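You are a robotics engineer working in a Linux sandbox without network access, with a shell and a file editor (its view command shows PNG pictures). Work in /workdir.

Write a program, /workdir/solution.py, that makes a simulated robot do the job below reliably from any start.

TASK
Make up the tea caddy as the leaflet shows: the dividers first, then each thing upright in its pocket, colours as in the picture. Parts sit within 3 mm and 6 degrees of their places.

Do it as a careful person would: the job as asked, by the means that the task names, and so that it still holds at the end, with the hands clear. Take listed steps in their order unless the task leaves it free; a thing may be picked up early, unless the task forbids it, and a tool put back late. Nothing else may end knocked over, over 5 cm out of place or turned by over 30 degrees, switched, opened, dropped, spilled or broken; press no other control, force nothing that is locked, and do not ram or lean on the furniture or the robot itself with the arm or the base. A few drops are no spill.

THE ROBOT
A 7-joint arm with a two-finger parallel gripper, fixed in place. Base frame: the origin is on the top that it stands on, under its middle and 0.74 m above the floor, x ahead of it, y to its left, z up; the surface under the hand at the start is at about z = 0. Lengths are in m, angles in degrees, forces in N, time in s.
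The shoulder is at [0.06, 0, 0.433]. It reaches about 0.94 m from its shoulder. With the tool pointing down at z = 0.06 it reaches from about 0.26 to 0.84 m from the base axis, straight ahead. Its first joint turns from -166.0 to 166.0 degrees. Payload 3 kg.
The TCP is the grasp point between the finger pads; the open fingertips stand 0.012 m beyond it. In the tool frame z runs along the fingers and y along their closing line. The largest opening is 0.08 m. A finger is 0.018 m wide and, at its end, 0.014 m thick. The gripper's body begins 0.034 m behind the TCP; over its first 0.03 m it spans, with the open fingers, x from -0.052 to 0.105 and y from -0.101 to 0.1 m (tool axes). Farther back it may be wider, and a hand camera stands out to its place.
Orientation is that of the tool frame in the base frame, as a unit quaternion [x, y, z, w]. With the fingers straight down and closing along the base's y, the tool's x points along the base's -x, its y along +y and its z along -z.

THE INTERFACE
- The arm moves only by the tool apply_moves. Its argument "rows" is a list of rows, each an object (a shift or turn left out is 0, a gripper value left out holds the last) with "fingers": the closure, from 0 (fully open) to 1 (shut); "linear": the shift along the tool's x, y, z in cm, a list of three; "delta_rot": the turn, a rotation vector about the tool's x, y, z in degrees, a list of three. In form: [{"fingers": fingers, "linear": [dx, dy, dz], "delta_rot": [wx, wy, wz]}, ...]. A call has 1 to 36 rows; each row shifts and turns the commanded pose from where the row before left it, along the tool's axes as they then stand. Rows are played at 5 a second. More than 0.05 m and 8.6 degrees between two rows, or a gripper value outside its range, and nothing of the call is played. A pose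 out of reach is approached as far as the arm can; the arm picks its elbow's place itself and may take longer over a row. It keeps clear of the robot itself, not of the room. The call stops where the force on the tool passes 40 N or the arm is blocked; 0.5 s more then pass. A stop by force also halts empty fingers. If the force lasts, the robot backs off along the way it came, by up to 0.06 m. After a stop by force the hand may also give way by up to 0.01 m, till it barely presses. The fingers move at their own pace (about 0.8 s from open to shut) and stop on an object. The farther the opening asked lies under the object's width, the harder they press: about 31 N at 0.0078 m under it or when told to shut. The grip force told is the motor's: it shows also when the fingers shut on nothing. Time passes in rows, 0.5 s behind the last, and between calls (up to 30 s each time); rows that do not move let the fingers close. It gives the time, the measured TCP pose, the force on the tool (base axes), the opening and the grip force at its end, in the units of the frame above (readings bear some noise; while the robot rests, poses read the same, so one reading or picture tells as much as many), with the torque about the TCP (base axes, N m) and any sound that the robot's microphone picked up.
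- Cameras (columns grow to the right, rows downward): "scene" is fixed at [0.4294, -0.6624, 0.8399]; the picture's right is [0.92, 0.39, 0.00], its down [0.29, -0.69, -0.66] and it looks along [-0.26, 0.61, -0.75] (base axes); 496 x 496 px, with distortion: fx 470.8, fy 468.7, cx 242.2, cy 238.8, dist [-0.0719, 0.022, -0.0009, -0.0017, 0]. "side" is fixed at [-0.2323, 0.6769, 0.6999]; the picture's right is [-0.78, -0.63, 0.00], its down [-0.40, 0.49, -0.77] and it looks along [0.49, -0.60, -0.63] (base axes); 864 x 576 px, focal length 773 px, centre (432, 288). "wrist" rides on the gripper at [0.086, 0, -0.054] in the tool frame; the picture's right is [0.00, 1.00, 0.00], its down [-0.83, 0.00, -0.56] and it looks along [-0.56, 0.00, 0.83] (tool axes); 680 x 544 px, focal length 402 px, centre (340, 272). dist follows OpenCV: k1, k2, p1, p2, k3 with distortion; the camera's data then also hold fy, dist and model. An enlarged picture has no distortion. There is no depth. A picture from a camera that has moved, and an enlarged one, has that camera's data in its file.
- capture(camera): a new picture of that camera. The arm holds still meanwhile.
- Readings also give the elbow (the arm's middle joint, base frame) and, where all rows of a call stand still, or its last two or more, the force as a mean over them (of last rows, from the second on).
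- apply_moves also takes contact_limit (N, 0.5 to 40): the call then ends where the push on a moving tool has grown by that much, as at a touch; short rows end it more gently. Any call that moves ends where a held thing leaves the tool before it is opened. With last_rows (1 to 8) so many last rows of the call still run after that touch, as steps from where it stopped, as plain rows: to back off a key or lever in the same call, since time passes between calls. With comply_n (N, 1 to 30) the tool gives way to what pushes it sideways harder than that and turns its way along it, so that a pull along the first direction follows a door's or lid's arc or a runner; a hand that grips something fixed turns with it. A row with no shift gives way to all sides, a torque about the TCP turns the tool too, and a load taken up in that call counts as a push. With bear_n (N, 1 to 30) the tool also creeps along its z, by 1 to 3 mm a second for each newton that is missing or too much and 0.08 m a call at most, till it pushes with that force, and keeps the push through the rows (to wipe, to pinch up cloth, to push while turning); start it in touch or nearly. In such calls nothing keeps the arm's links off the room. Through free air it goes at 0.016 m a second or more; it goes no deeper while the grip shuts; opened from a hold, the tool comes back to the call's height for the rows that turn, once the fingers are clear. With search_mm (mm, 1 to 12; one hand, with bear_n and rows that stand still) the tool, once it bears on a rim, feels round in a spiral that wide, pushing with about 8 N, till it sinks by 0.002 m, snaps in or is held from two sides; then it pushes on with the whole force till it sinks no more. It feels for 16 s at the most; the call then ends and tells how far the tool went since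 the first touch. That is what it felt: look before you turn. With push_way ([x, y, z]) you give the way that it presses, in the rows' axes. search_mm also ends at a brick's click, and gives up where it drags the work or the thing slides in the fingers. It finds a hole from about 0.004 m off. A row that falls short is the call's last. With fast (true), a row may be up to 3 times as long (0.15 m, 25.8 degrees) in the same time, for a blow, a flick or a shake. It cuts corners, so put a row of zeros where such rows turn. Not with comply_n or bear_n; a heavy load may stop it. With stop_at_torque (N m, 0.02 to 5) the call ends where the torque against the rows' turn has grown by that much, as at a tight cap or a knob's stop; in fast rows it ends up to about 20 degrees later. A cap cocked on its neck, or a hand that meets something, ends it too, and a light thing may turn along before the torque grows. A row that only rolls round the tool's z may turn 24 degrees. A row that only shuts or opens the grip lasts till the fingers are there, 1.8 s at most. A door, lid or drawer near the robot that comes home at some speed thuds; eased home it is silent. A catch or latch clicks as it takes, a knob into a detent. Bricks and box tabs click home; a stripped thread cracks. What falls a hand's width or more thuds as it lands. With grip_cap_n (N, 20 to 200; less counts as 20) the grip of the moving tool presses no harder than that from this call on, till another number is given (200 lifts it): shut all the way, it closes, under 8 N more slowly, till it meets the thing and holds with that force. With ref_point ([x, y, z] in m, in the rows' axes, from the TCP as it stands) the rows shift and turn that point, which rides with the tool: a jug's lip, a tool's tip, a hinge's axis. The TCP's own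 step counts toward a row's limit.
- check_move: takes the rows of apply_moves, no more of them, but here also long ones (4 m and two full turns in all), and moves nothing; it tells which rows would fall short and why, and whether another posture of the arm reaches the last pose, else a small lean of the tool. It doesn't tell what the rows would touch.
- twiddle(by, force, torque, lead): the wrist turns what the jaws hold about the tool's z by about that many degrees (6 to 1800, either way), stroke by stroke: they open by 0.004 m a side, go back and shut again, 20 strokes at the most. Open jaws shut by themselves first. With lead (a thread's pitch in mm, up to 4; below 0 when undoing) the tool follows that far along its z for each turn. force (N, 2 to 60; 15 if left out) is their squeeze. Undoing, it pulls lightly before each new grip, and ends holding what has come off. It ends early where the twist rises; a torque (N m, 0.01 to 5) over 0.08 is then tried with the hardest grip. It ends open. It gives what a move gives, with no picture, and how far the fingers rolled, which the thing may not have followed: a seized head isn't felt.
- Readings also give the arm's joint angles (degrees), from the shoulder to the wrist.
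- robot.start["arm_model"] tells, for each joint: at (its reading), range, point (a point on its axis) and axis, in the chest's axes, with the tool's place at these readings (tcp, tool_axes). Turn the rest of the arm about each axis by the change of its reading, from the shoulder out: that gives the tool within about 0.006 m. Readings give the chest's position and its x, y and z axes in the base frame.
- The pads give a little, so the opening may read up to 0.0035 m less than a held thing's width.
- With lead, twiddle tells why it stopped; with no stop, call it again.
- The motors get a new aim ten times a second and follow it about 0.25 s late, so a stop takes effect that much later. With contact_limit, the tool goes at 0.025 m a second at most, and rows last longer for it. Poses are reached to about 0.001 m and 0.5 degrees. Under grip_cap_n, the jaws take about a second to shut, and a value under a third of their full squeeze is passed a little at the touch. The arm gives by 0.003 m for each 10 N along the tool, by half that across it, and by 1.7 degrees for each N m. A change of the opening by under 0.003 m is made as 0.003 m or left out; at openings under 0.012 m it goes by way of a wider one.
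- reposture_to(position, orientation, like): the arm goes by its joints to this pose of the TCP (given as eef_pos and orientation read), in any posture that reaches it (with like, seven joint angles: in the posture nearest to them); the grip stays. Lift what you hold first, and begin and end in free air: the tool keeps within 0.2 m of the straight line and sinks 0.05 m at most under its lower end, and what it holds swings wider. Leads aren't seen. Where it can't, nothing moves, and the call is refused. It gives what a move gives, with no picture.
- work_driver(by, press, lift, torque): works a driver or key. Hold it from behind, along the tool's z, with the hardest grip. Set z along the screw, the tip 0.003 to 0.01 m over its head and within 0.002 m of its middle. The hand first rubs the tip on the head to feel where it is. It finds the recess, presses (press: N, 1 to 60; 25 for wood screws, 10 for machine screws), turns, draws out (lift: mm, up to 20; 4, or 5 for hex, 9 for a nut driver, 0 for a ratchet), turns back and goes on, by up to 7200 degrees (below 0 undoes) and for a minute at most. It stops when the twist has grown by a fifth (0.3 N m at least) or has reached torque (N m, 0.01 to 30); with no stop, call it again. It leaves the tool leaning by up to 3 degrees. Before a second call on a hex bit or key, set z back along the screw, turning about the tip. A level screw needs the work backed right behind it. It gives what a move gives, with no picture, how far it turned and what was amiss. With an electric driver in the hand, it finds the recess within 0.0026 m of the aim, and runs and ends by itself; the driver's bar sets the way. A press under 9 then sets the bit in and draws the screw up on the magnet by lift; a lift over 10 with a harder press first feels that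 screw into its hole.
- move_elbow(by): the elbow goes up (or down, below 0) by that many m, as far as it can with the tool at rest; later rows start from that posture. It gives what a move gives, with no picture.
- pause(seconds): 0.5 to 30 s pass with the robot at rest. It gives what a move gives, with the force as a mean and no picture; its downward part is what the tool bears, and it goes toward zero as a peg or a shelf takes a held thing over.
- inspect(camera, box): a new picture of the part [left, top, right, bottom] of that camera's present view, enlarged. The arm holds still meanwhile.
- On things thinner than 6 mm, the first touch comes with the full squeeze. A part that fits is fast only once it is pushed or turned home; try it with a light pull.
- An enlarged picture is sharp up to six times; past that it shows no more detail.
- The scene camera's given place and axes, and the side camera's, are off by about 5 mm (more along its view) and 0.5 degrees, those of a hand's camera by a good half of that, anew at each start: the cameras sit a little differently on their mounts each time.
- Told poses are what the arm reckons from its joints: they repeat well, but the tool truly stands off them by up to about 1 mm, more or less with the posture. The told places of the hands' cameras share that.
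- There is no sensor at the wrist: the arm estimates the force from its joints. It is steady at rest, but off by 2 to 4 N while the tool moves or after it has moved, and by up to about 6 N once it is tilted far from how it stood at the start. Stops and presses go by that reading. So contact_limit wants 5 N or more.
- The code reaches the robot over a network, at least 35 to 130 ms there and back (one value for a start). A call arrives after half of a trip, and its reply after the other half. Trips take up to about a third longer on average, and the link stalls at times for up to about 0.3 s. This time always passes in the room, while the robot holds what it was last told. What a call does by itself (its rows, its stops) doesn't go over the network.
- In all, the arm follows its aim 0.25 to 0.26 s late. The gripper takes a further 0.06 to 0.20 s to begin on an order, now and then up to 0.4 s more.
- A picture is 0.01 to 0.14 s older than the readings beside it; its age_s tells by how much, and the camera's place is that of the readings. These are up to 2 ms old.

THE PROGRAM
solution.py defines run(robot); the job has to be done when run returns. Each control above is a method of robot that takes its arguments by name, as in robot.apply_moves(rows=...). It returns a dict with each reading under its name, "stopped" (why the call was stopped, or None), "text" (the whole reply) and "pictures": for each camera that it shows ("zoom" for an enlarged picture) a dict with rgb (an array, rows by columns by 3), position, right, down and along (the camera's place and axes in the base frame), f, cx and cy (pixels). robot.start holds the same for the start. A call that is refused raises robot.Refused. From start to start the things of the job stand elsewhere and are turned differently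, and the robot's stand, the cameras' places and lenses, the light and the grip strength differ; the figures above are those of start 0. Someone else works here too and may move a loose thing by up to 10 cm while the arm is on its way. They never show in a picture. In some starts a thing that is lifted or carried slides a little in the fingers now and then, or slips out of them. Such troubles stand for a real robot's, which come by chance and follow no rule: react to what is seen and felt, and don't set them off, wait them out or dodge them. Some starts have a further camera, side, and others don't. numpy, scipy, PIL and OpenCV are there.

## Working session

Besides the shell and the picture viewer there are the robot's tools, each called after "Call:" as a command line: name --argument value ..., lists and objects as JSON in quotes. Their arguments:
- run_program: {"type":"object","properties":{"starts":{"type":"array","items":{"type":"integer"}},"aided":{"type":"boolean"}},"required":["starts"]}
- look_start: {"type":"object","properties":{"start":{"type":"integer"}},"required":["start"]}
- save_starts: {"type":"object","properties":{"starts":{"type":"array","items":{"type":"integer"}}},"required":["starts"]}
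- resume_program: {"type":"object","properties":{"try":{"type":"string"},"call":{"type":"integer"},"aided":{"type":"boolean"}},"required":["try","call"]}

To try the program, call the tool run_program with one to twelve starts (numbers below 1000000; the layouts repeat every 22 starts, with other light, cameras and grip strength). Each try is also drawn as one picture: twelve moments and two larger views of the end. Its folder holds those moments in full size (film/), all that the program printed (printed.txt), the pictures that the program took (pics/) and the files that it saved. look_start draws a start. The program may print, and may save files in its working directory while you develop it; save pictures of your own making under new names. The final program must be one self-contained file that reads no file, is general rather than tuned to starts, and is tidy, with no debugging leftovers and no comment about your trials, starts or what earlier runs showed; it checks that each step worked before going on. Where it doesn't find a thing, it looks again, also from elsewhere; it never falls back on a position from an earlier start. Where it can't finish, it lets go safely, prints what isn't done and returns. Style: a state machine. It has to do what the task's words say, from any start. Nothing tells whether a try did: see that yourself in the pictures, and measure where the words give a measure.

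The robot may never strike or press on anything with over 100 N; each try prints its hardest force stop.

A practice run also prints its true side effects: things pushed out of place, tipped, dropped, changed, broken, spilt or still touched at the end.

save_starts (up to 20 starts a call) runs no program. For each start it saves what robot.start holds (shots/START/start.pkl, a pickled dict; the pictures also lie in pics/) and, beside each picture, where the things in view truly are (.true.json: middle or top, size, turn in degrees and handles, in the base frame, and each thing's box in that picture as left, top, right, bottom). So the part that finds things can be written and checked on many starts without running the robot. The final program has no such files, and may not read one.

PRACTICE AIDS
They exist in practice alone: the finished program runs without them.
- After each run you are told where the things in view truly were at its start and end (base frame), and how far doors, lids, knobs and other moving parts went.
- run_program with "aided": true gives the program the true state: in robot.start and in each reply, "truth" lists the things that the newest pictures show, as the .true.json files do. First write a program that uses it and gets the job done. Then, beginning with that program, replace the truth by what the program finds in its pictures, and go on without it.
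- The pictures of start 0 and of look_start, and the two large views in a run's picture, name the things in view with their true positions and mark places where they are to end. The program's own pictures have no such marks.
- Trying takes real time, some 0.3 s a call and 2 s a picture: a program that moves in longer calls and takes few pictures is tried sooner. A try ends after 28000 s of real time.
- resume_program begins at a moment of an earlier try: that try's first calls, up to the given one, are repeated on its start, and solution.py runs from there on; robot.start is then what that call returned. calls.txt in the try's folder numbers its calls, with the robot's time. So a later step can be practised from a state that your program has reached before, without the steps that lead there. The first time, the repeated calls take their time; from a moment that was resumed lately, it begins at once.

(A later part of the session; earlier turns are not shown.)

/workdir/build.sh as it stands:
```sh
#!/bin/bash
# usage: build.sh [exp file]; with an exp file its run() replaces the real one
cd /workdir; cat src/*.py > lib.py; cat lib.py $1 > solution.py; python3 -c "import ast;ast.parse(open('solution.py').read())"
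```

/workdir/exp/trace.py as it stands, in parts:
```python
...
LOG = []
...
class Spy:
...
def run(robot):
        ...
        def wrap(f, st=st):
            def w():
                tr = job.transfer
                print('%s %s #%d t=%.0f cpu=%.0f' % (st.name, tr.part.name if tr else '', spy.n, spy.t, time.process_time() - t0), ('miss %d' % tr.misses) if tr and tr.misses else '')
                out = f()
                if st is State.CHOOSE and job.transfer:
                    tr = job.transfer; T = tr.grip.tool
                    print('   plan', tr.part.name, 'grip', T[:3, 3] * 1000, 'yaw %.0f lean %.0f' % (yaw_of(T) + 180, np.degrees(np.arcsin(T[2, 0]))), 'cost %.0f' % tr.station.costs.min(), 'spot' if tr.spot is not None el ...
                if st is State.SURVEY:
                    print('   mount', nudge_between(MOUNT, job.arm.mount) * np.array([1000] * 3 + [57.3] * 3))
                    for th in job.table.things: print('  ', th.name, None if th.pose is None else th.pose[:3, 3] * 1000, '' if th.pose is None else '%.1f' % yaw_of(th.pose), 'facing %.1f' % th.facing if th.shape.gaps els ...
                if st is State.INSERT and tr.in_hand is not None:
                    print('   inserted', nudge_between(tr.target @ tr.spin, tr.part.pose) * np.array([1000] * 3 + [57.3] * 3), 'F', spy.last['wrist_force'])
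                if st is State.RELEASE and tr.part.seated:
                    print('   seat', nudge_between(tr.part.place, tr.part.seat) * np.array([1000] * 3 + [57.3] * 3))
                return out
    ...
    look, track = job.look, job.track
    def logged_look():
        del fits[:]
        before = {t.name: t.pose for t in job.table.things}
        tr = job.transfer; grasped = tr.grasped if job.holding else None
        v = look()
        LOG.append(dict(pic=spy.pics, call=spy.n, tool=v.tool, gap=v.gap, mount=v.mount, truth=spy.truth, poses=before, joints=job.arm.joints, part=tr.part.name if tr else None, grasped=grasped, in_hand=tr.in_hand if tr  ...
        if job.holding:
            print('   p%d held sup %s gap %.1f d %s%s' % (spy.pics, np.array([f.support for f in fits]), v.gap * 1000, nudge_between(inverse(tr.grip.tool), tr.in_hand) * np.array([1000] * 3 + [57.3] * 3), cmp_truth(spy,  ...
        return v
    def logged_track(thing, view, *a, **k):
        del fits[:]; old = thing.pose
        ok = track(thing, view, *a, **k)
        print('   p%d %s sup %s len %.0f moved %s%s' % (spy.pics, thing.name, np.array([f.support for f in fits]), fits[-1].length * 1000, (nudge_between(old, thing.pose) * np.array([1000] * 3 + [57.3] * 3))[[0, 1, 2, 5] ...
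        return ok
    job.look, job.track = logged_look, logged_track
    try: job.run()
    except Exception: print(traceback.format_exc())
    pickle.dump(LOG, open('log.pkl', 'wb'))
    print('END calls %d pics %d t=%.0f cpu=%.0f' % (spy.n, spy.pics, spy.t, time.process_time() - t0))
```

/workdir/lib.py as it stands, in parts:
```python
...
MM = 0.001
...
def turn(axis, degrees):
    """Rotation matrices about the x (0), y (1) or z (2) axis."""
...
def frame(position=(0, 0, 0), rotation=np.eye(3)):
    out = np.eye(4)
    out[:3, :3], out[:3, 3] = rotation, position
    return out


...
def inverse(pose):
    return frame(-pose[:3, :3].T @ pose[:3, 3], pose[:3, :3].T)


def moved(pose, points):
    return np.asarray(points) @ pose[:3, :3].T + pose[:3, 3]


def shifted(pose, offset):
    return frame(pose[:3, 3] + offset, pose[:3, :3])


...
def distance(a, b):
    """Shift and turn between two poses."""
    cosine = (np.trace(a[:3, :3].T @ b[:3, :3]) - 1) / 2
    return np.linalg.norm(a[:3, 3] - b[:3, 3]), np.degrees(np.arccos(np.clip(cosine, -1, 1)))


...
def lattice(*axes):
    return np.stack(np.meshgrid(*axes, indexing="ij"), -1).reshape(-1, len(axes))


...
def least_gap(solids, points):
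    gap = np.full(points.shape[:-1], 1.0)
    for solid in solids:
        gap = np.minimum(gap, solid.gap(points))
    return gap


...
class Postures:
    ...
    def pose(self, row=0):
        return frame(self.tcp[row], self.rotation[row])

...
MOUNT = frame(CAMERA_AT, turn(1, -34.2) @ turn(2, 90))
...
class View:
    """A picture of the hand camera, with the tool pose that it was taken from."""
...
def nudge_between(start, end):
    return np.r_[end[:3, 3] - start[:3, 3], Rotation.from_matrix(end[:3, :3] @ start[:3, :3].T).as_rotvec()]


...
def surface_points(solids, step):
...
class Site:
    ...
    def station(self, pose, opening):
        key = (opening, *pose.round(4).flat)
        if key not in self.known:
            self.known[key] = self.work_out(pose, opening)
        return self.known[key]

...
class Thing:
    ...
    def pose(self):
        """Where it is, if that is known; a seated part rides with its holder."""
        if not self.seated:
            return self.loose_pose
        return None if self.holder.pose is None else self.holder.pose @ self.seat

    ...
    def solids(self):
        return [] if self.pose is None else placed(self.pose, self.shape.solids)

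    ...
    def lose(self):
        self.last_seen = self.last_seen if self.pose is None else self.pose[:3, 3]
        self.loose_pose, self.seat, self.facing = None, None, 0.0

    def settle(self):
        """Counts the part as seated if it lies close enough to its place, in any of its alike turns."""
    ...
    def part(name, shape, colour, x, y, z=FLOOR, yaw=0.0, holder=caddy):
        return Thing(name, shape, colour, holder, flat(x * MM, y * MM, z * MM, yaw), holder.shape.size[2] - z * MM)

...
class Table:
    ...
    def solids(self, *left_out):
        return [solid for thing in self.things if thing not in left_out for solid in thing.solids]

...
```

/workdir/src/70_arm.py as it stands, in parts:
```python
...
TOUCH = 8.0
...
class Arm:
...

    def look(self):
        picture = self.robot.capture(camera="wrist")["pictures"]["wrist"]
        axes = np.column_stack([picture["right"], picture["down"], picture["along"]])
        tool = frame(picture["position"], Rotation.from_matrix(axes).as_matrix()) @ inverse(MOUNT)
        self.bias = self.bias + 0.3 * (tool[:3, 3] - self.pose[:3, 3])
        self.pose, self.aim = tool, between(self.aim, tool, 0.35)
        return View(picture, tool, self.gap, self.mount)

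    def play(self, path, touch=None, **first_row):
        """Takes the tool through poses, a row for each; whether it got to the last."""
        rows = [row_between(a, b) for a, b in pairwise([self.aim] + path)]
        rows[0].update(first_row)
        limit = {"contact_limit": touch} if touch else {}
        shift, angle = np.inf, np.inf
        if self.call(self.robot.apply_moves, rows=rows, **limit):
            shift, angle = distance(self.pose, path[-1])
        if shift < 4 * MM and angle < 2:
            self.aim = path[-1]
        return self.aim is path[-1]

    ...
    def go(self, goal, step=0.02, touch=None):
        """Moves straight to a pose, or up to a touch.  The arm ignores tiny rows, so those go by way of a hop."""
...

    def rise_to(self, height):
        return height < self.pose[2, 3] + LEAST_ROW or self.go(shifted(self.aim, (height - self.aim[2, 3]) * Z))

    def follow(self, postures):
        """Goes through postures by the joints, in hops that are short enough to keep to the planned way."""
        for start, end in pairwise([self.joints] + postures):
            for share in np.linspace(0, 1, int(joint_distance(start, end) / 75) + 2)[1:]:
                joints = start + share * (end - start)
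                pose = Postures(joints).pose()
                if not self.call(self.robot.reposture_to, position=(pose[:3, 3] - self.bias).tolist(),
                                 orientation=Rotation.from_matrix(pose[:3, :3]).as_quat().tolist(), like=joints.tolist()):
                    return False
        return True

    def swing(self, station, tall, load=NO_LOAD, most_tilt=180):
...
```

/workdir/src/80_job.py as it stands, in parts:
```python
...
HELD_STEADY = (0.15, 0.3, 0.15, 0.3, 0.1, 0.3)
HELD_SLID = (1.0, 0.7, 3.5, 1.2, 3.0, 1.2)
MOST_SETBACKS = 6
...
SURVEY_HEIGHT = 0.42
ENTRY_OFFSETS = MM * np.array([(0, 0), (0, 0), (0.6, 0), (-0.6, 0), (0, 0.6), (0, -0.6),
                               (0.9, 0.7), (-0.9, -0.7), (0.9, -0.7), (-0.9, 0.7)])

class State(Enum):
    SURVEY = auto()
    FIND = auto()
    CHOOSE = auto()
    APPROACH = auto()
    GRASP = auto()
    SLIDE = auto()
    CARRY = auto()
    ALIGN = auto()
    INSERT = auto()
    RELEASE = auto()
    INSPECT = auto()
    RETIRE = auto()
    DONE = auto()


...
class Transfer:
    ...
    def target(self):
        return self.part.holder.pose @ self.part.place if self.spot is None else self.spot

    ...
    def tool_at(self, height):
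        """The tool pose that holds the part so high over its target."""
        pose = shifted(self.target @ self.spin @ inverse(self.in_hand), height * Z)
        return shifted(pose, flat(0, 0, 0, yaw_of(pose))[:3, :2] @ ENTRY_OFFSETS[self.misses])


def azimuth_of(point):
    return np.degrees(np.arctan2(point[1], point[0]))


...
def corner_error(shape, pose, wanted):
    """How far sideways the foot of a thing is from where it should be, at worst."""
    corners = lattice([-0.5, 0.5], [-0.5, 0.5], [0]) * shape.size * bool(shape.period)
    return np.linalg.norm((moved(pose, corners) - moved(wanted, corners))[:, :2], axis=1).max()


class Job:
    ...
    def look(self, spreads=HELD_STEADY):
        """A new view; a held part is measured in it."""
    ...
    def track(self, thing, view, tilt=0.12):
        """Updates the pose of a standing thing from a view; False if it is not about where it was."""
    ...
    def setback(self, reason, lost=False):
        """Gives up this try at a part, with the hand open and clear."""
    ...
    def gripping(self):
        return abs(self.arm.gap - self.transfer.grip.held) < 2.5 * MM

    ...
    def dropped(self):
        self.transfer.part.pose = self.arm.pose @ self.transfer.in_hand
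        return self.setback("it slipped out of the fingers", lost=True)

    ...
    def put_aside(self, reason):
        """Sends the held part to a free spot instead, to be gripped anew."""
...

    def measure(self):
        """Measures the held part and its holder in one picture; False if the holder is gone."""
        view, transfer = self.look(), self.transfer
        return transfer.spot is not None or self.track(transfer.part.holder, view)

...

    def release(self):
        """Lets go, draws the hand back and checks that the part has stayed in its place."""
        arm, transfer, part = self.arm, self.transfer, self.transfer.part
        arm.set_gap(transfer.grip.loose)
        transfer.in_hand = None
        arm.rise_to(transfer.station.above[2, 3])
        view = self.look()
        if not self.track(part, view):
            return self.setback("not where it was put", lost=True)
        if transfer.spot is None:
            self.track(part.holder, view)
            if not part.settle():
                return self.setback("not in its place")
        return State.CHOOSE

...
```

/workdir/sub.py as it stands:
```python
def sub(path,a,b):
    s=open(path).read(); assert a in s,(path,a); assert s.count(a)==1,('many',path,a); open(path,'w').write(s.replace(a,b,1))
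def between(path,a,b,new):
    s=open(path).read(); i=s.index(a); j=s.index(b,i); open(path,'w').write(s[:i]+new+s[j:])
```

```bash
cd /workdir
python3 - <<'EOF'
from sub import *
p='src/70_arm.py'
between(p,'    def look(self):','    def play(','''    def look(self, free=True):
        """A view from the hand camera; while the hand is free, it also shows where the aim is."""
        picture = self.robot.capture(camera="wrist")["pictures"]["wrist"]
        axes = np.column_stack([picture["right"], picture["down"], picture["along"]])
        tool = frame(picture["position"], Rotation.from_matrix(axes).as_matrix()) @ inverse(MOUNT)
        self.bias = self.bias + 0.2 * (tool - self.pose)[:3, 3]
        self.pose, self.aim = tool, shifted(self.aim, 0.3 * free * (tool - self.aim)[:3, 3])
        return View(picture, tool, self.gap, self.mount)

''')
sub(p,'''like=joints.tolist()):
                    return False
''','''like=joints.tolist()):
                    return False
                self.aim = pose
''')
sub(p,'''    def rise_to(''','''    def circle(self, middle, radius):
        """Moves the tool round a level circle and back to its middle."""
        steps = np.arange(1, 14)
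        radii = radius * np.minimum(1, np.minimum(steps, steps[-1] - steps) / 1.5)
        return self.play([shifted(middle, offset) for offset in turn(2, 36 * steps) @ X * radii[:, None]])

    def rise_to(''')
p='src/80_job.py'
between(p,'ENTRY_OFFSETS = MM','\n\nclass State','''MOST_MISSES = 4
HOVER, PRESS = 4 * MM, 2.2 * MM
CIRCLES = MM * np.array([1.2, 1.8, 2.4, 3.0])
''')
sub(p,'HELD_SLID = ','HELD_PIVOTED = (0.2, 0.5, 0.4, 0.5, 3.0, 0.5)\nHELD_SLID = ')
between(p,'''        pose = shifted(self.target @ self.spin''','\n\ndef azimuth_of','''        return shifted(self.target @ self.spin @ inverse(self.in_hand), height * Z)

    def foot_heights(self, tool):
        """How high over its target the corners of the part's foot are at a tool pose."""
        corners = lattice([-0.5, 0.5], [-0.5, 0.5], [0]) * self.part.shape.size
        return moved(tool @ self.in_hand, corners)[:, 2] - self.target[2, 3]
''')
between(p,'    def measure(self):','    def release(self):','''    def measure(self, spreads=HELD_STEADY):
        """Measures the held part and its holder in one picture; False if the caddy is gone."""
        view, transfer, caddy = self.look(spreads), self.transfer, self.table.caddy
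        if transfer.spot is not None:
            return True
        if not self.track(caddy, view):
            return False
        if transfer.part.holder is not caddy:
            self.track(transfer.part.holder, view)
        return True

    def sidestep(self):
        """The small shift that gives the part most room on its way down past its neighbours."""
        transfer = self.transfer
        foot = moved(transfer.target, surface_points(transfer.part.shape.solids[:1], 0.008) * (1, 1, 0))
        shifts = lattice([0, -2.5, 2.5], [0, -2.5, 2.5], [0]) * MM
        points = foot + shifts[:, None] + (transfer.depth + 2 * HOVER) * Z
        room = least_gap(self.table.solids(transfer.part), points).min(1)
        return shifts[np.argmax(np.minimum(room, 3 * MM) - 0.1 * np.abs(shifts).sum(1))]

    def align(self):
        """Lowers the part to just over its pocket, correcting its way by the pictures."""
        arm, transfer = self.arm, self.transfer
        expected = transfer.target
        if not self.measure():
            self.table.caddy.lose()
            return State.FIND
        if distance(expected, transfer.target)[0] > 8 * MM:
            return State.CARRY
        aside, hover = self.sidestep(), transfer.depth + HOVER
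        for height in (transfer.foot_heights(arm.pose).min() - HOVER, hover, hover):
            free = arm.go(shifted(transfer.tool_at(max(height, hover)), aside), touch=TOUCH)
            if not self.gripping():
                return self.dropped()
            if not free:
                return self.missed()
            if height == hover:
                wanted = transfer.tool_at(hover)
                self.measure()
                if corner_error(transfer.part.shape, *(tool @ transfer.in_hand for tool in (wanted, transfer.tool_at(hover)))) < MM:
                    break
        return State.INSERT

    def missed(self):
        """Lifts the part off what it has caught on, to try again."""
        transfer = self.transfer
        self.arm.rise_to(transfer.station.above[2, 3])
        if not self.gripping():
            return self.dropped()
        self.look(HELD_PIVOTED)
        transfer.misses += 1
        return State.ALIGN if transfer.misses < MOST_MISSES else self.put_aside("it does not go in")

    def ease_to(self, height, slack):
        """Presses the part lightly down to a height; while something holds it up, it circles, wider and deeper.

        The slack is how far over its aim each corner of the part is when it hangs free.
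        """
        arm, transfer = self.arm, self.transfer
        arm.go(transfer.tool_at(height), 2 * MM)
        for radius in CIRCLES:
            held = transfer.foot_heights(arm.look(free=False).tool) - transfer.foot_heights(arm.aim) - slack
            if held.max() < 1.0 * MM and np.ptp(held) < 0.5 * MM:
                return
            arm.circle(transfer.tool_at(height - radius + CIRCLES[0]), radius)

    def insert(self):
        """Feels the part into its pocket and lowers it until it stands on the floor."""
        arm, transfer = self.arm, self.transfer
        if not arm.go(transfer.tool_at(transfer.depth + HOVER / 2), touch=2 * TOUCH):
            return self.missed()
        slack = transfer.foot_heights(arm.look().tool) - transfer.foot_heights(arm.aim)
        height = transfer.depth
        for _ in range(3):
            self.ease_to(height - PRESS, slack - slack.mean())
            arm.go(transfer.tool_at(-PRESS), 2 * MM, TOUCH)
            if not self.gripping():
                return self.dropped()
            height = transfer.foot_heights(arm.pose).mean()
            if height < 2 * MM:
                return State.RELEASE
        return self.missed()

''')
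sub(p,'''        if not self.track(part, view):
            return self.setback("not where it was put", lost=True)
        if transfer.spot is None:
            self.track(part.holder, view)
            if not part.settle():
                return self.setback("not in its place")
''','''        part.pose = transfer.target @ transfer.spin
        if not self.track(part, view, tilt=1.5):
            return self.setback("not where it was put", lost=True)
        if transfer.spot is None:
            self.track(part.holder, view)
            if not part.settle():
                return self.setback("not in its place")
''')
p='exp/trace.py'
sub(p,'def logged_look():','def logged_look(*a):')
sub(p,'v = look()\n','v = look(*a)\n')
sub(p,'''        LOG.append(dict(pic''','''        LOG.append(dict(aim=job.arm.aim, pic''')
sub(p,'''print('   inserted', nudge_between(tr.target @ tr.spin, tr.part.pose) * np.array([1000] * 3 + [57.3] * 3), 'F', spy.last['wrist_force'])''','''print('   inserted', nudge_between(tr.target @ tr.spin, job.arm.pose @ tr.in_hand) * np.array([1000] * 3 + [57.3] * 3), 'F', spy.last['wrist_force'])''')
sub(p,'''    job.look, job.track = logged_look, logged_track
''','''    job.look, job.track = logged_look, logged_track
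    circle = job.arm.circle
    def logged_circle(middle, radius):
        tr = job.transfer
        print('   circle %.1f at %.1f held %s F %s' % (radius * 1000, tr.foot_heights(job.arm.aim).mean() * 1000, (tr.foot_heights(job.arm.pose) - tr.foot_heights(job.arm.aim)) * 1000, spy.last['wrist_force']))
        return circle(middle, radius)
    job.arm.circle = logged_circle
''')
sub(p,'''    print('END calls''','''    print(('.' * 99 + '\\n') * 40)
    print('END calls''')
EOF
./build.sh exp/trace.py
```

```text
(no output)
```

Call:
run_program --starts '[8]' --aided true

```text
start 8: the program ran to its end; ended at 677 s after 532 calls; force stops 0; side effects: none; picture: runs/018_start8/film.png
truly, at the start (base frame, m): tea caddy middle [0.298, 0.151, 0.016], turned -94.0 degrees; long divider middle [0.39, 0.455, 0.015], turned -90.0 degrees; sugar pot lid middle [0.31, 0.385, 0.018], turned -90.0 degrees; short divider middle [0.34, 0.52, 0.015], turned -90.0 degrees; short divider middle [0.29, 0.52, 0.015], turned -90.0 degrees; purple coffee pod middle [0.177, -0.171, 0.02], turned 104.0 degrees; gold coffee pod middle [0.239, -0.266, 0.02], turned 85.0 degrees; sugar pot middle [0.21, 0.385, 0.024], turned -90.0 degrees; pod block middle [0.21, 0.517, 0.021], turned -90.0 degrees; tea cup middle [0.273, -0.07, 0.035], turned -90.0 degrees; tea cup middle [0.273, -0.16, 0.035], turned -90.0 degrees; mint tea carton middle [0.29, -0.258, 0.036], turned 10.0 degrees; breakfast tea carton middle [0.358, -0.266, 0.036], turned 179.0 degrees; camomile tea carton middle [0.37, -0.059, 0.036], turned -90.0 degrees; jasmine tea carton middle [0.37, -0.123, 0.036], turned -90.0 degrees; tea caddy leaflet middle [0.55, 0.108, 0.133], turned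 -89.0 degrees
truly, at the end (base frame, m): tea caddy middle [0.298, 0.152, 0.016], turned -94.0 degrees; long divider middle [0.305, 0.152, 0.021], turned -94.0 degrees; sugar pot lid middle [0.271, 0.154, 0.057], turned -94.0 degrees; short divider middle [0.293, 0.095, 0.021], turned -4.0 degrees; short divider middle [0.302, 0.21, 0.021], turned -4.0 degrees; purple coffee pod middle [0.332, 0.151, 0.044], turned 160.0 degrees; gold coffee pod middle [0.334, 0.187, 0.044], turned 171.0 degrees; teal coffee pod middle [0.329, 0.116, 0.044], turned -55.0 degrees; sugar pot middle [0.271, 0.154, 0.03], turned -94.0 degrees; pod block middle [0.331, 0.15, 0.027], turned -94.0 degrees; tea cup middle [0.278, 0.247, 0.041], turned 26.0 degrees; tea cup middle [0.264, 0.062, 0.041], turned -4.0 degrees; mint tea carton middle [0.327, 0.074, 0.042], turned 86.0 degrees; breakfast tea carton middle [0.34, 0.257, 0.042], turned -94.0 degrees; camomile tea carton middle [0.337, 0.226, 0.042], turned 86.0 degrees; jasmine tea carton middle [0.324, 0.041, 0.042], turned -94.0 degrees
..............................................................
...................................................................................................
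...................................................................................................
...................................................................................................
...................................................................................................
...................................................................................................
...................................................................................................
...................................................................................................
...................................................................................................
...................................................................................................
...................................................................................................
...................................................................................................
...................................................................................................
...................................................................................................
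...................................................................................................
...................................................................................................
...................................................................................................
...................................................................................................
...................................................................................................
...................................................................................................
...................................................................................................
...................................................................................................
...................................................................................................
...................................................................................................
...................................................................................................

END calls 532 pics 187 t=677 cpu=80
```

```bash
cd /workdir; mkdir -p old/src_v2; cp src/*.py old/src_v2/; grep -v '^\.\.\.' runs/018_start8/printed.txt | cut -c1-135 | sed -n 1,175p
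```

```text
SURVEY  #0 t=0 cpu=0 
   mount [ 2.16  1.58  1.33 -0.01 -0.48  0.07]
   caddy [298.37 151.43  -1.25] -94.3 facing 18.7
   leaflet [452.84 104.67   1.4 ] -89.1 
   tub [ 295.08 -389.47   -5.03] -0.2 
   long divider [390.49 455.78   2.71] 90.0 
   left divider [290.4  520.94   3.17] -89.9 facing 0.6
   right divider [340.21 520.5    4.17] -89.7 facing 0.2
   pod block [210.48 517.67   3.58] 90.1 
   purple pod [ 177.7  -170.8     1.65] -0.0 
   gold pod [ 239.95 -265.89    1.84] 0.0 
   teal pod [ 115.57 -167.13   -1.71] 0.0 
   red carton [ 359.1  -265.73    2.66] 178.9 
   yellow carton [370.93 -58.84   2.79] -89.9 
   blue carton [ 370.98 -122.46    2.98] -89.8 
   green carton [ 291.   -257.77    2.44] -170.3 
   sugar pot [210.63 385.68   3.3 ] -89.9 
   lid [310.64 386.08   3.62] -90.1 
   left cup [273.74 -69.56   2.97] -0.3 
   right cup [ 273.84 -159.66    4.02] -0.4 
CHOOSE  #23 t=32 cpu=23 
   plan long divider grip [ 0.  0. 22.] yaw 360 lean -0 cost 142 
APPROACH long divider #23 t=32 cpu=23 
   p8 long divider sup [0.92 0.92] len 479 moved [ 0.5  -0.64 -0.06  0.03] err [ 0.99  0.14 -1.35] yaw 0.05 tilt 0.02/0
   p9 long divider sup [0.79 0.8 ] len 456 moved [-0.1  -0.34  0.1   0.01] err [ 0.9  -0.2  -1.25] yaw 0.06 tilt 0.01/0
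GRASP long divider #30 t=62 cpu=24 
   p11 held sup [0.76 0.84] gap 4.2 d [ 0.83 -0.31  0.02 -0.19  0.15  0.05] err [ 1.12 -0.37 -1.14] yaw 0.02 tilt 0.05/0
   p12 held sup [0.69 0.81] gap 4.2 d [ 1.36 -0.21  1.36 -0.38  1.61  0.01] err [ 0.51 -0.48 -2.97] yaw 0.06 tilt 1.57/0
CARRY long divider #36 t=68 cpu=24 
   #38 reposture_to REFUSED it found no way there; nothing moved [ 42.5  23.8 -10.9 135.4 -72.9   1.7  28.8] -> [  36.91   23.91  -18.6
ALIGN long divider #41 t=74 cpu=25 
   p13 held sup [0.53 0.84] gap 3.9 d [ 1.66 -0.19  3.19 -0.59  2.02 -0.  ] err [ 0.74 -1.02 -3.02] yaw -0.33 tilt 0.46/2
   p13 caddy sup [0.83 0.83] len 1198 moved [-0.06 -0.08  0.42  0.02] err [ 0.32  0.33 -0.82] yaw -0.32 tilt 0.10/0
   p14 held sup [0.87 0.88] gap 3.9 d [ 1.68 -0.19  3.23 -0.64  2.04  0.01] err [ 0.59 -0.7  -3.03] yaw -0.34 tilt 0.12/2
   p14 caddy sup [0.71 0.71] len 1020 moved [ 0.05 -0.26 -0.09  0.01] err [ 0.38  0.07 -0.91] yaw -0.30 tilt 0.12/0
INSERT long divider #45 t=78 cpu=25 
   #50 apply_moves stopped: stopped in row 8: the force on the tool changed by as much as was asked; the commanded pose now lies on the
   circle 1.2 at 6.2 held [3.52 3.5  1.72 1.69] F [0.3, -7.0, 5.2]
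   circle 1.8 at 6.2 held [3.62 3.6  0.57 0.56] F [-1.4, -5.5, 6.0]
   circle 2.4 at 5.6 held [ 3.33  3.3  -2.14 -2.16] F [1.4, -4.9, -0.4]
   circle 3.0 at 5.0 held [ 2.22  2.2  -2.06 -2.08] F [0.3, -1.0, -0.4]
   inserted [-0.09 -0.15 -1.41 -1.47 -0.11 -0.02] F [0.2, 1.6, 4.0]
RELEASE long divider #60 t=99 cpu=26 
   p21 long divider sup [0.88 0.88] len 474 moved [0.34 0.69 0.25 0.09] err [ 1.15  0.27 -0.67] yaw -0.21 tilt 0.42/0
   p21 caddy sup [0.79 0.79] len 1196 moved [0.03 1.6  0.16 0.22] err [ 0.41  0.67 -0.76] yaw -0.08 tilt 0.11/0
   seat [ 0.92  0.38  0.1   0.29 -0.45 -0.12]
CHOOSE long divider #63 t=102 cpu=26 
   p22 right divider sup [0.68 0.69] len 381 moved [ 0.54 -0.54 -0.21 -0.09] err [ 0.75 -0.05 -0.04] yaw 0.16 tilt 0.03/0
   plan left divider grip [-9.  0. 22.] yaw 180 lean -0 cost 225 
APPROACH left divider #67 t=107 cpu=26 
   p23 left divider sup [0.9 0.9] len 289 moved [ 0.46 -0.59 -0.1   0.07] err [ 0.85  0.35 -0.93] yaw 0.12 tilt 0.01/0
   p24 left divider sup [0.9 0.9] len 285 moved [ 0.26 -0.14 -0.11 -0.04] err [ 1.12  0.21 -1.04] yaw 0.08 tilt 0.02/0
GRASP left divider #73 t=116 cpu=27 
   p26 held sup [0.91 0.93] gap 4.2 d [ 0.01 -0.28  0.01 -0.22 -0.22 -0.07] err [ 0.63  0.19 -0.92] yaw 0.12 tilt 0.16/0
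   p27 held sup [0.9 0.9] gap 4.2 d [ 0.02 -0.26  0.03 -0.24 -0.23 -0.06] err [ 1.07 -0.19 -1.02] yaw 0.08 tilt 0.18/0
CARRY left divider #79 t=121 cpu=27 
ALIGN left divider #82 t=125 cpu=27 
   p28 held sup [0.91 0.91] gap 4.2 d [ 0.01 -0.27  0.01 -0.25 -0.22 -0.04] err [ 0.33  0.85 -1.13] yaw -0.27 tilt 0.22/0
   p28 caddy sup [0.78 0.78] len 1353 moved [-0.23  0.12 -0.06  0.01] err [ 0.2   0.83 -0.82] yaw -0.07 tilt 0.14/0
   p29 held sup [0.93 0.92] gap 4.2 d [ 0.03 -0.24 -0.   -0.3  -0.22 -0.06] err [ 0.64  0.63 -0.9 ] yaw -0.25 tilt 0.22/0
   p29 caddy sup [0.8 0.8] len 927 moved [ 0.07  0.18 -0.01  0.02] err [ 0.29  1.02 -0.83] yaw -0.05 tilt 0.20/0
INSERT left divider #86 t=129 cpu=28 
   #91 apply_moves stopped: stopped in row 11: the force on the tool changed by as much as was asked; the commanded pose now lies on th
   inserted [-0.07 -0.07  0.62  0.14  0.05 -0.25] F [2.2, -0.1, 1.1]
RELEASE left divider #91 t=135 cpu=28 
   p32 left divider sup [0.97 0.96] len 277 moved [ 0.48  0.21 -0.08 -0.21] err [ 0.86  0.85 -1.  ] yaw -0.25 tilt 1.13/0
   p32 caddy sup [0.78 0.78] len 1369 moved [ 0.15 -0.19 -0.3  -0.01] err [ 0.43  0.81 -1.12] yaw -0.06 tilt 0.13/0
   seat [-0.43  0.3   0.16 -0.04  1.15 -0.19]
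CHOOSE left divider #94 t=138 cpu=28 
   plan right divider grip [-9.  0. 22.] yaw 180 lean -0 cost 234 
APPROACH right divider #94 t=138 cpu=28 
   p33 right divider sup [0.82 0.86] len 289 moved [-0.16  0.26 -0.18 -0.05] err [ 0.59  0.21 -0.22] yaw 0.11 tilt 0.01/0
   p34 right divider sup [0.89 0.9 ] len 289 moved [ 0.13  0.24 -0.22  0.03] err [ 0.72  0.46 -0.44] yaw 0.14 tilt 0.02/0
GRASP right divider #100 t=146 cpu=29 
   p36 held sup [0.9  0.94] gap 4.2 d [ 0.52 -0.17 -0.26 -0.37 -0.17  0.07] err [ 0.56  0.15 -0.47] yaw 0.28 tilt 0.21/0
   p37 held sup [0.9  0.92] gap 4.2 d [ 0.55 -0.18 -0.23 -0.39 -0.17  0.  ] err [ 0.58  0.4  -0.82] yaw 0.34 tilt 0.23/0
CARRY right divider #106 t=152 cpu=29 
   #107 reposture_to REFUSED it found no way there; nothing moved [ 29.6  45.5  31.7 111.7 -41.5  34.8  -1.3] -> [  23.94   19.56    0.
ALIGN right divider #110 t=157 cpu=29 
   p38 held sup [0.62 0.93] gap 3.9 d [ 0.21 -0.22  1.68 -0.38 -1.63 -0.04] err [ 0.29  0.65 -0.79] yaw 0.13 tilt 1.77/2
   p38 caddy sup [0.76 0.76] len 1324 moved [-0.51  0.38  0.15 -0.07] err [-0.08  1.19 -0.98] yaw -0.13 tilt 0.14/0
   p39 held sup [0.94 0.94] gap 3.9 d [ 0.2  -0.17  1.67 -0.42 -1.63 -0.07] err [ 0.75  0.39 -0.19] yaw 0.14 tilt 0.13/1
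   p39 caddy sup [0.78 0.78] len 927 moved [ 0.12 -0.27  0.05  0.08] err [ 0.05  0.94 -0.93] yaw -0.05 tilt 0.19/0
INSERT right divider #114 t=161 cpu=30 
   #119 apply_moves stopped: stopped in row 11: the force on the tool changed by as much as was asked; the commanded pose now lies on t
   inserted [-0.3   0.57  0.54  0.3   0.09  0.11] F [1.4, -0.1, 2.1]
RELEASE right divider #119 t=167 cpu=30 
   p42 right divider sup [0.94 0.96] len 273 moved [-0.13  0.16  0.06  0.08] err [ 0.82  0.27 -0.77] yaw 0.03 tilt 0.23/0
   p42 caddy sup [0.78 0.78] len 1337 moved [ 0.14 -0.01 -0.   -0.04] err [ 0.21  0.9  -0.93] yaw -0.09 tilt 0.22/0
   seat [-0.16 -0.26  0.14  0.15 -0.2   0.12]
CHOOSE right divider #122 t=170 cpu=31 
   plan pod block grip [ 0.  0. 36.] yaw 90 lean 12 cost 148 
APPROACH pod block #122 t=170 cpu=31 
   p43 pod block sup [0.88 0.88] len 602 moved [ 0.23 -0.44 -0.01  0.01] err [ 0.76  0.23 -0.42] yaw 0.08 tilt 0.17/0
   p44 pod block sup [0.74 0.74] len 512 moved [ 0.15  0.42 -0.07 -0.03] err [ 0.92  0.65 -0.49] yaw 0.05 tilt 0.21/0
GRASP pod block #129 t=180 cpu=31 
   p46 held sup [0.62 0.64] gap 38.1 d [-0.59 -0.29  0.31 -0.05  0.1  -0.03] err [ 0.86  0.06 -0.52] yaw 0.02 tilt 0.30/0
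   p47 held sup [0.72 0.77] gap 38.1 d [-0.77 -0.31  0.32 -0.04  0.   -0.09] err [ 0.61  0.58 -0.77] yaw 0.07 tilt 0.40/0
CARRY pod block #135 t=185 cpu=32 
ALIGN pod block #138 t=190 cpu=32 
   p48 held sup [0.71 0.73] gap 38.1 d [-0.62 -0.29  0.35 -0.04  0.04 -0.14] err [ 1.4   1.13 -0.68] yaw -0.14 tilt 0.30/0
   p48 caddy sup [0.81 0.81] len 1185 moved [-0.01 -0.21  0.08 -0.01] err [ 0.19  0.7  -0.85] yaw -0.10 tilt 0.19/0
   p49 held sup [0.76 0.79] gap 38.1 d [-0.69 -0.31  0.33 -0.04  0.01 -0.12] err [ 1.4   1.09 -0.92] yaw -0.13 tilt 0.29/0
   p49 caddy sup [0.82 0.82] len 829 moved [ 0.33  0.24  0.12 -0.01] err [ 0.51  0.95 -0.74] yaw -0.11 tilt 0.15/0
INSERT pod block #142 t=194 cpu=33 
   #147 apply_moves stopped: stopped in row 12: the force on the tool changed by as much as was asked; the commanded pose now lies on t
   inserted [-0.48 -0.34  0.24 -0.02  0.14 -0.05] F [0.9, 0.7, 1.3]
RELEASE pod block #147 t=200 cpu=33 
   p52 pod block sup [0.72 0.72] len 464 moved [-0.98 -0.66  0.56 -0.05] err [ 0.32  0.81 -0.26] yaw -0.15 tilt 0.47/0
   p52 caddy sup [0.73 0.73] len 1668 moved [-0.42 -0.32  0.14  0.01] err [ 0.09  0.64 -0.6 ] yaw -0.10 tilt 0.18/0
   seat [ 0.39 -0.53  0.43 -0.31  0.03 -0.06]
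CHOOSE pod block #150 t=203 cpu=33 
   plan purple pod grip [ 0.  0. 33.] yaw 255 lean 45 cost 643 
APPROACH purple pod #150 t=203 cpu=35 
   p53 purple pod sup [0.87 0.87] len 81 moved [-0.66  0.77 -0.05 -0.  ] err [ 0.04  0.97 -2.15] yaw 0.00 tilt 0.01/0
   p54 purple pod sup [0.87 0.91] len 92 moved [0.39 0.29 0.44 0.  ] err [ 0.43  1.26 -1.71] yaw 0.00 tilt 0.00/0
GRASP purple pod #158 t=217 cpu=35 
   p56 held sup [0.85 0.84] gap 31.9 d [-0.15 -0.51 -0.43 -0.07  0.15  0.27] err [ 0.12  1.37 -1.4 ] yaw 0.00 tilt 0.02/0
   p57 held sup [0.82 0.78] gap 31.9 d [-0.15 -0.53 -0.44 -0.07  0.15  0.27] err [ 0.97  1.55 -1.3 ] yaw 0.00 tilt 0.07/0
CARRY purple pod #164 t=222 cpu=35 
ALIGN purple pod #167 t=228 cpu=36 
   p58 held sup [0.88 0.86] gap 31.9 d [-0.13 -0.54 -0.42 -0.07  0.15  0.28] err [-0.31  0.96 -1.76] yaw 0.00 tilt 0.60/1
   p58 caddy sup [0.8 0.8] len 1301 moved [-0.19  0.19 -0.02 -0.02] err [-0.16  0.83 -0.61] yaw -0.12 tilt 0.11/0
   p58 pod block sup [0.65 0.68] len 224 moved [-0.9   0.13  0.75 -0.08] err [-0.96  1.09  0.6 ] yaw -0.25 tilt 0.03/0
   p59 held sup [0.82 0.82] gap 31.9 d [-0.15 -0.53 -0.44 -0.08  0.14  0.27] err [-0.53  0.62 -1.63] yaw 0.00 tilt 0.19/0
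   p59 caddy sup [0.74 0.74] len 1075 moved [-0.21  0.16  0.08 -0.02] err [-0.39  0.98 -0.54] yaw -0.14 tilt 0.14/0
   p59 pod block sup [0.67 0.67] len 205 moved [ 0.17 -0.16  0.02 -0.36] err [-1.01  1.09  0.73] yaw -0.64 tilt 0.01/0
INSERT purple pod #171 t=232 cpu=36 
   inserted [ 0.23  0.33 -1.87  0.28 -0.14 -0.03] F [1.9, -0.8, -0.6]
RELEASE purple pod #176 t=237 cpu=37 
   p62 purple pod sup [0.78 0.96] len 81 moved [-0.4  -0.29 -2.72  0.  ] err [-0.4   0.79 -1.75] yaw 0.00 tilt 0.08/0
   p62 pod block sup [0.69 0.67] len 361 moved [-0.2  -0.49  0.38  0.62] err [-0.22  0.6   1.1 ] yaw -0.02 tilt 0.03/0
purple pod: not in its place
CHOOSE purple pod #180 t=241 cpu=37 
   plan purple pod grip [ 0.   0.  37.5] yaw 210 lean 12 cost 220 
APPROACH purple pod #180 t=241 cpu=39 
   p63 purple pod sup [0.96 0.96] len 75 moved [ 0.35 -0.57  0.06 -0.  ] err [-0.07  0.23 -1.69] yaw 0.00 tilt 0.01/0
   p64 purple pod sup [0.95 0.95] len 78 moved [ 0.04  0.    0.05 -0.  ] err [-0.03  0.23 -1.64] yaw 0.00 tilt 0.00/0
GRASP purple pod #187 t=251 cpu=40 
   p66 held sup [0.56 0.57] gap 31.9 d [-0.23 -0.34 -0.34  0.02 -0.01  0.06] err [ 0.33  0.26 -1.47] yaw 0.00 tilt 0.04/0
   p67 held sup [0.55 0.58] gap 31.9 d [-0.24 -0.33 -0.33 -0.01 -0.01  0.06] err [ 0.15 -0.24 -2.1 ] yaw 0.00 tilt 0.10/0
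CARRY purple pod #193 t=256 cpu=40 
ALIGN purple pod #195 t=258 cpu=40 
   p68 held sup [0.57 0.58] gap 31.9 d [-0.24 -0.33 -0.34 -0.02 -0.02  0.05] err [-0.39 -0.54 -1.91] yaw 0.00 tilt 0.07/0
   p68 caddy sup [0.67 0.67] len 936 moved [ 0.23 -1.12 -0.44 -0.  ] err [-0.15 -0.14 -0.97] yaw -0.14 tilt 0.11/0
   p68 pod block sup [0.82 0.82] len 330 moved [ 0.39  1.23 -0.    0.01] err [0.41 0.71 0.64] yaw -0.01 tilt 0.02/0
   p69 held sup [0.65 0.64] gap 31.9 d [-0.23 -0.35 -0.34 -0.   -0.02  0.06] err [-0.02 -0.18 -2.17] yaw 0.00 tilt 0.07/0
   p69 caddy sup [0.6 0.6] len 789 moved [0.1  0.25 0.03 0.07] err [-0.03  0.13 -0.95] yaw -0.07 tilt 0.13/0
   p69 pod block sup [0.68 0.68] len 271 moved [-0.09 -0.03 -0.43 -0.07] err [0.43 0.98 0.19] yaw -0.01 tilt 0.00/0
INSERT purple pod #199 t=262 cpu=41 
   #204 apply_moves stopped: stopped in row 8: the force on the tool changed by as much as was asked; the commanded pose now lies on th
   inserted [ 0.08  0.17 -1.79 -0.   -0.05 -0.13] F [1.0, -0.4, 0.7]
RELEASE purple pod #204 t=267 cpu=41 
   p72 purple pod sup [0.87 0.96] len 75 moved [ 0.39  1.18 -0.74 -0.  ] err [-0.12  1.09 -0.3 ] yaw 0.00 tilt 0.31/0
   p72 pod block sup [0.82 0.82] len 425 moved [ 0.24  0.39  0.1  -0.03] err [0.67 0.36 0.29] yaw -0.04 tilt 0.01/0
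   seat [-0.8   0.1  -0.85 -0.21  0.22  0.  ]
CHOOSE purple pod #207 t=270 cpu=41 
   plan gold pod grip [ 0.   0.  37.5] yaw 180 lean 12 cost 289 
APPROACH gold pod #207 t=270 cpu=43 
   p73 gold pod sup [0.81 0.81] len 101 moved [-0.73  0.82  0.07  0.  ] err [ 0.22  0.94 -1.84] yaw 0.00 tilt 0.01/0
   p74 gold pod sup [0.83 0.83] len 90 moved [-0.18  0.14  0.08  0.  ] err [ 0.04  1.07 -1.76] yaw 0.00 tilt 0.00/0
GRASP gold pod #213 t=281 cpu=43 
   p76 held sup [0.38 0.35] gap 30.8 d [-0.57 -0.52 -0.4   0.3  -0.12  0.07] err [-0.31  1.25 -1.33] yaw 0.00 tilt 0.02/0
   p77 held sup [0.67 0.72] gap 30.8 d [-0.57 -0.53 -0.37  0.31 -0.13  0.08] err [-0.18  0.7  -2.23] yaw 0.00 tilt 0.28/0
CARRY gold pod #219 t=286 cpu=43 
ALIGN gold pod #221 t=291 cpu=44 
   p78 held sup [0.71 0.76] gap 30.8 d [-0.58 -0.55 -0.41  0.31 -0.13  0.08] err [ 0.04 -0.45 -1.64] yaw 0.00 tilt 0.20/0
   p78 caddy sup [0.8 0.8] len 1353 moved [-0.03  0.6   0.2  -0.  ] err [-0.09  0.75 -0.75] yaw -0.08 tilt 0.24/0
   p78 pod block sup [0.71 0.69] len 249 moved [-0.08 -0.07  0.19  0.12] err [0.54 0.9  0.74] yaw 0.07 tilt 0.01/0
   p79 held sup [0.73 0.74] gap 30.8 d [-0.57 -0.57 -0.4   0.32 -0.13  0.08] err [-0.1  -0.7  -1.77] yaw 0.00 tilt 0.22/0
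   p79 caddy sup [0.67 0.67] len 995 moved [ 0.06  0.1   0.03 -0.02] err [-0.01  0.83 -0.72] yaw -0.10 tilt 0.14/0
   p79 pod block sup [0.7  0.71] len 276 moved [-0.14 -0.05 -0.37 -0.15] err [0.47 0.92 0.36] yaw -0.10 tilt 0.03/0
INSERT gold pod #225 t=294 cpu=45 
   #230 apply_moves stopped: stopped in row 8: the force on the tool changed by as much as was asked; the commanded pose now lies on th
   inserted [-0.14  0.16 -2.09  0.13  0.2  -0.08] F [0.8, -0.5, 1.1]
```

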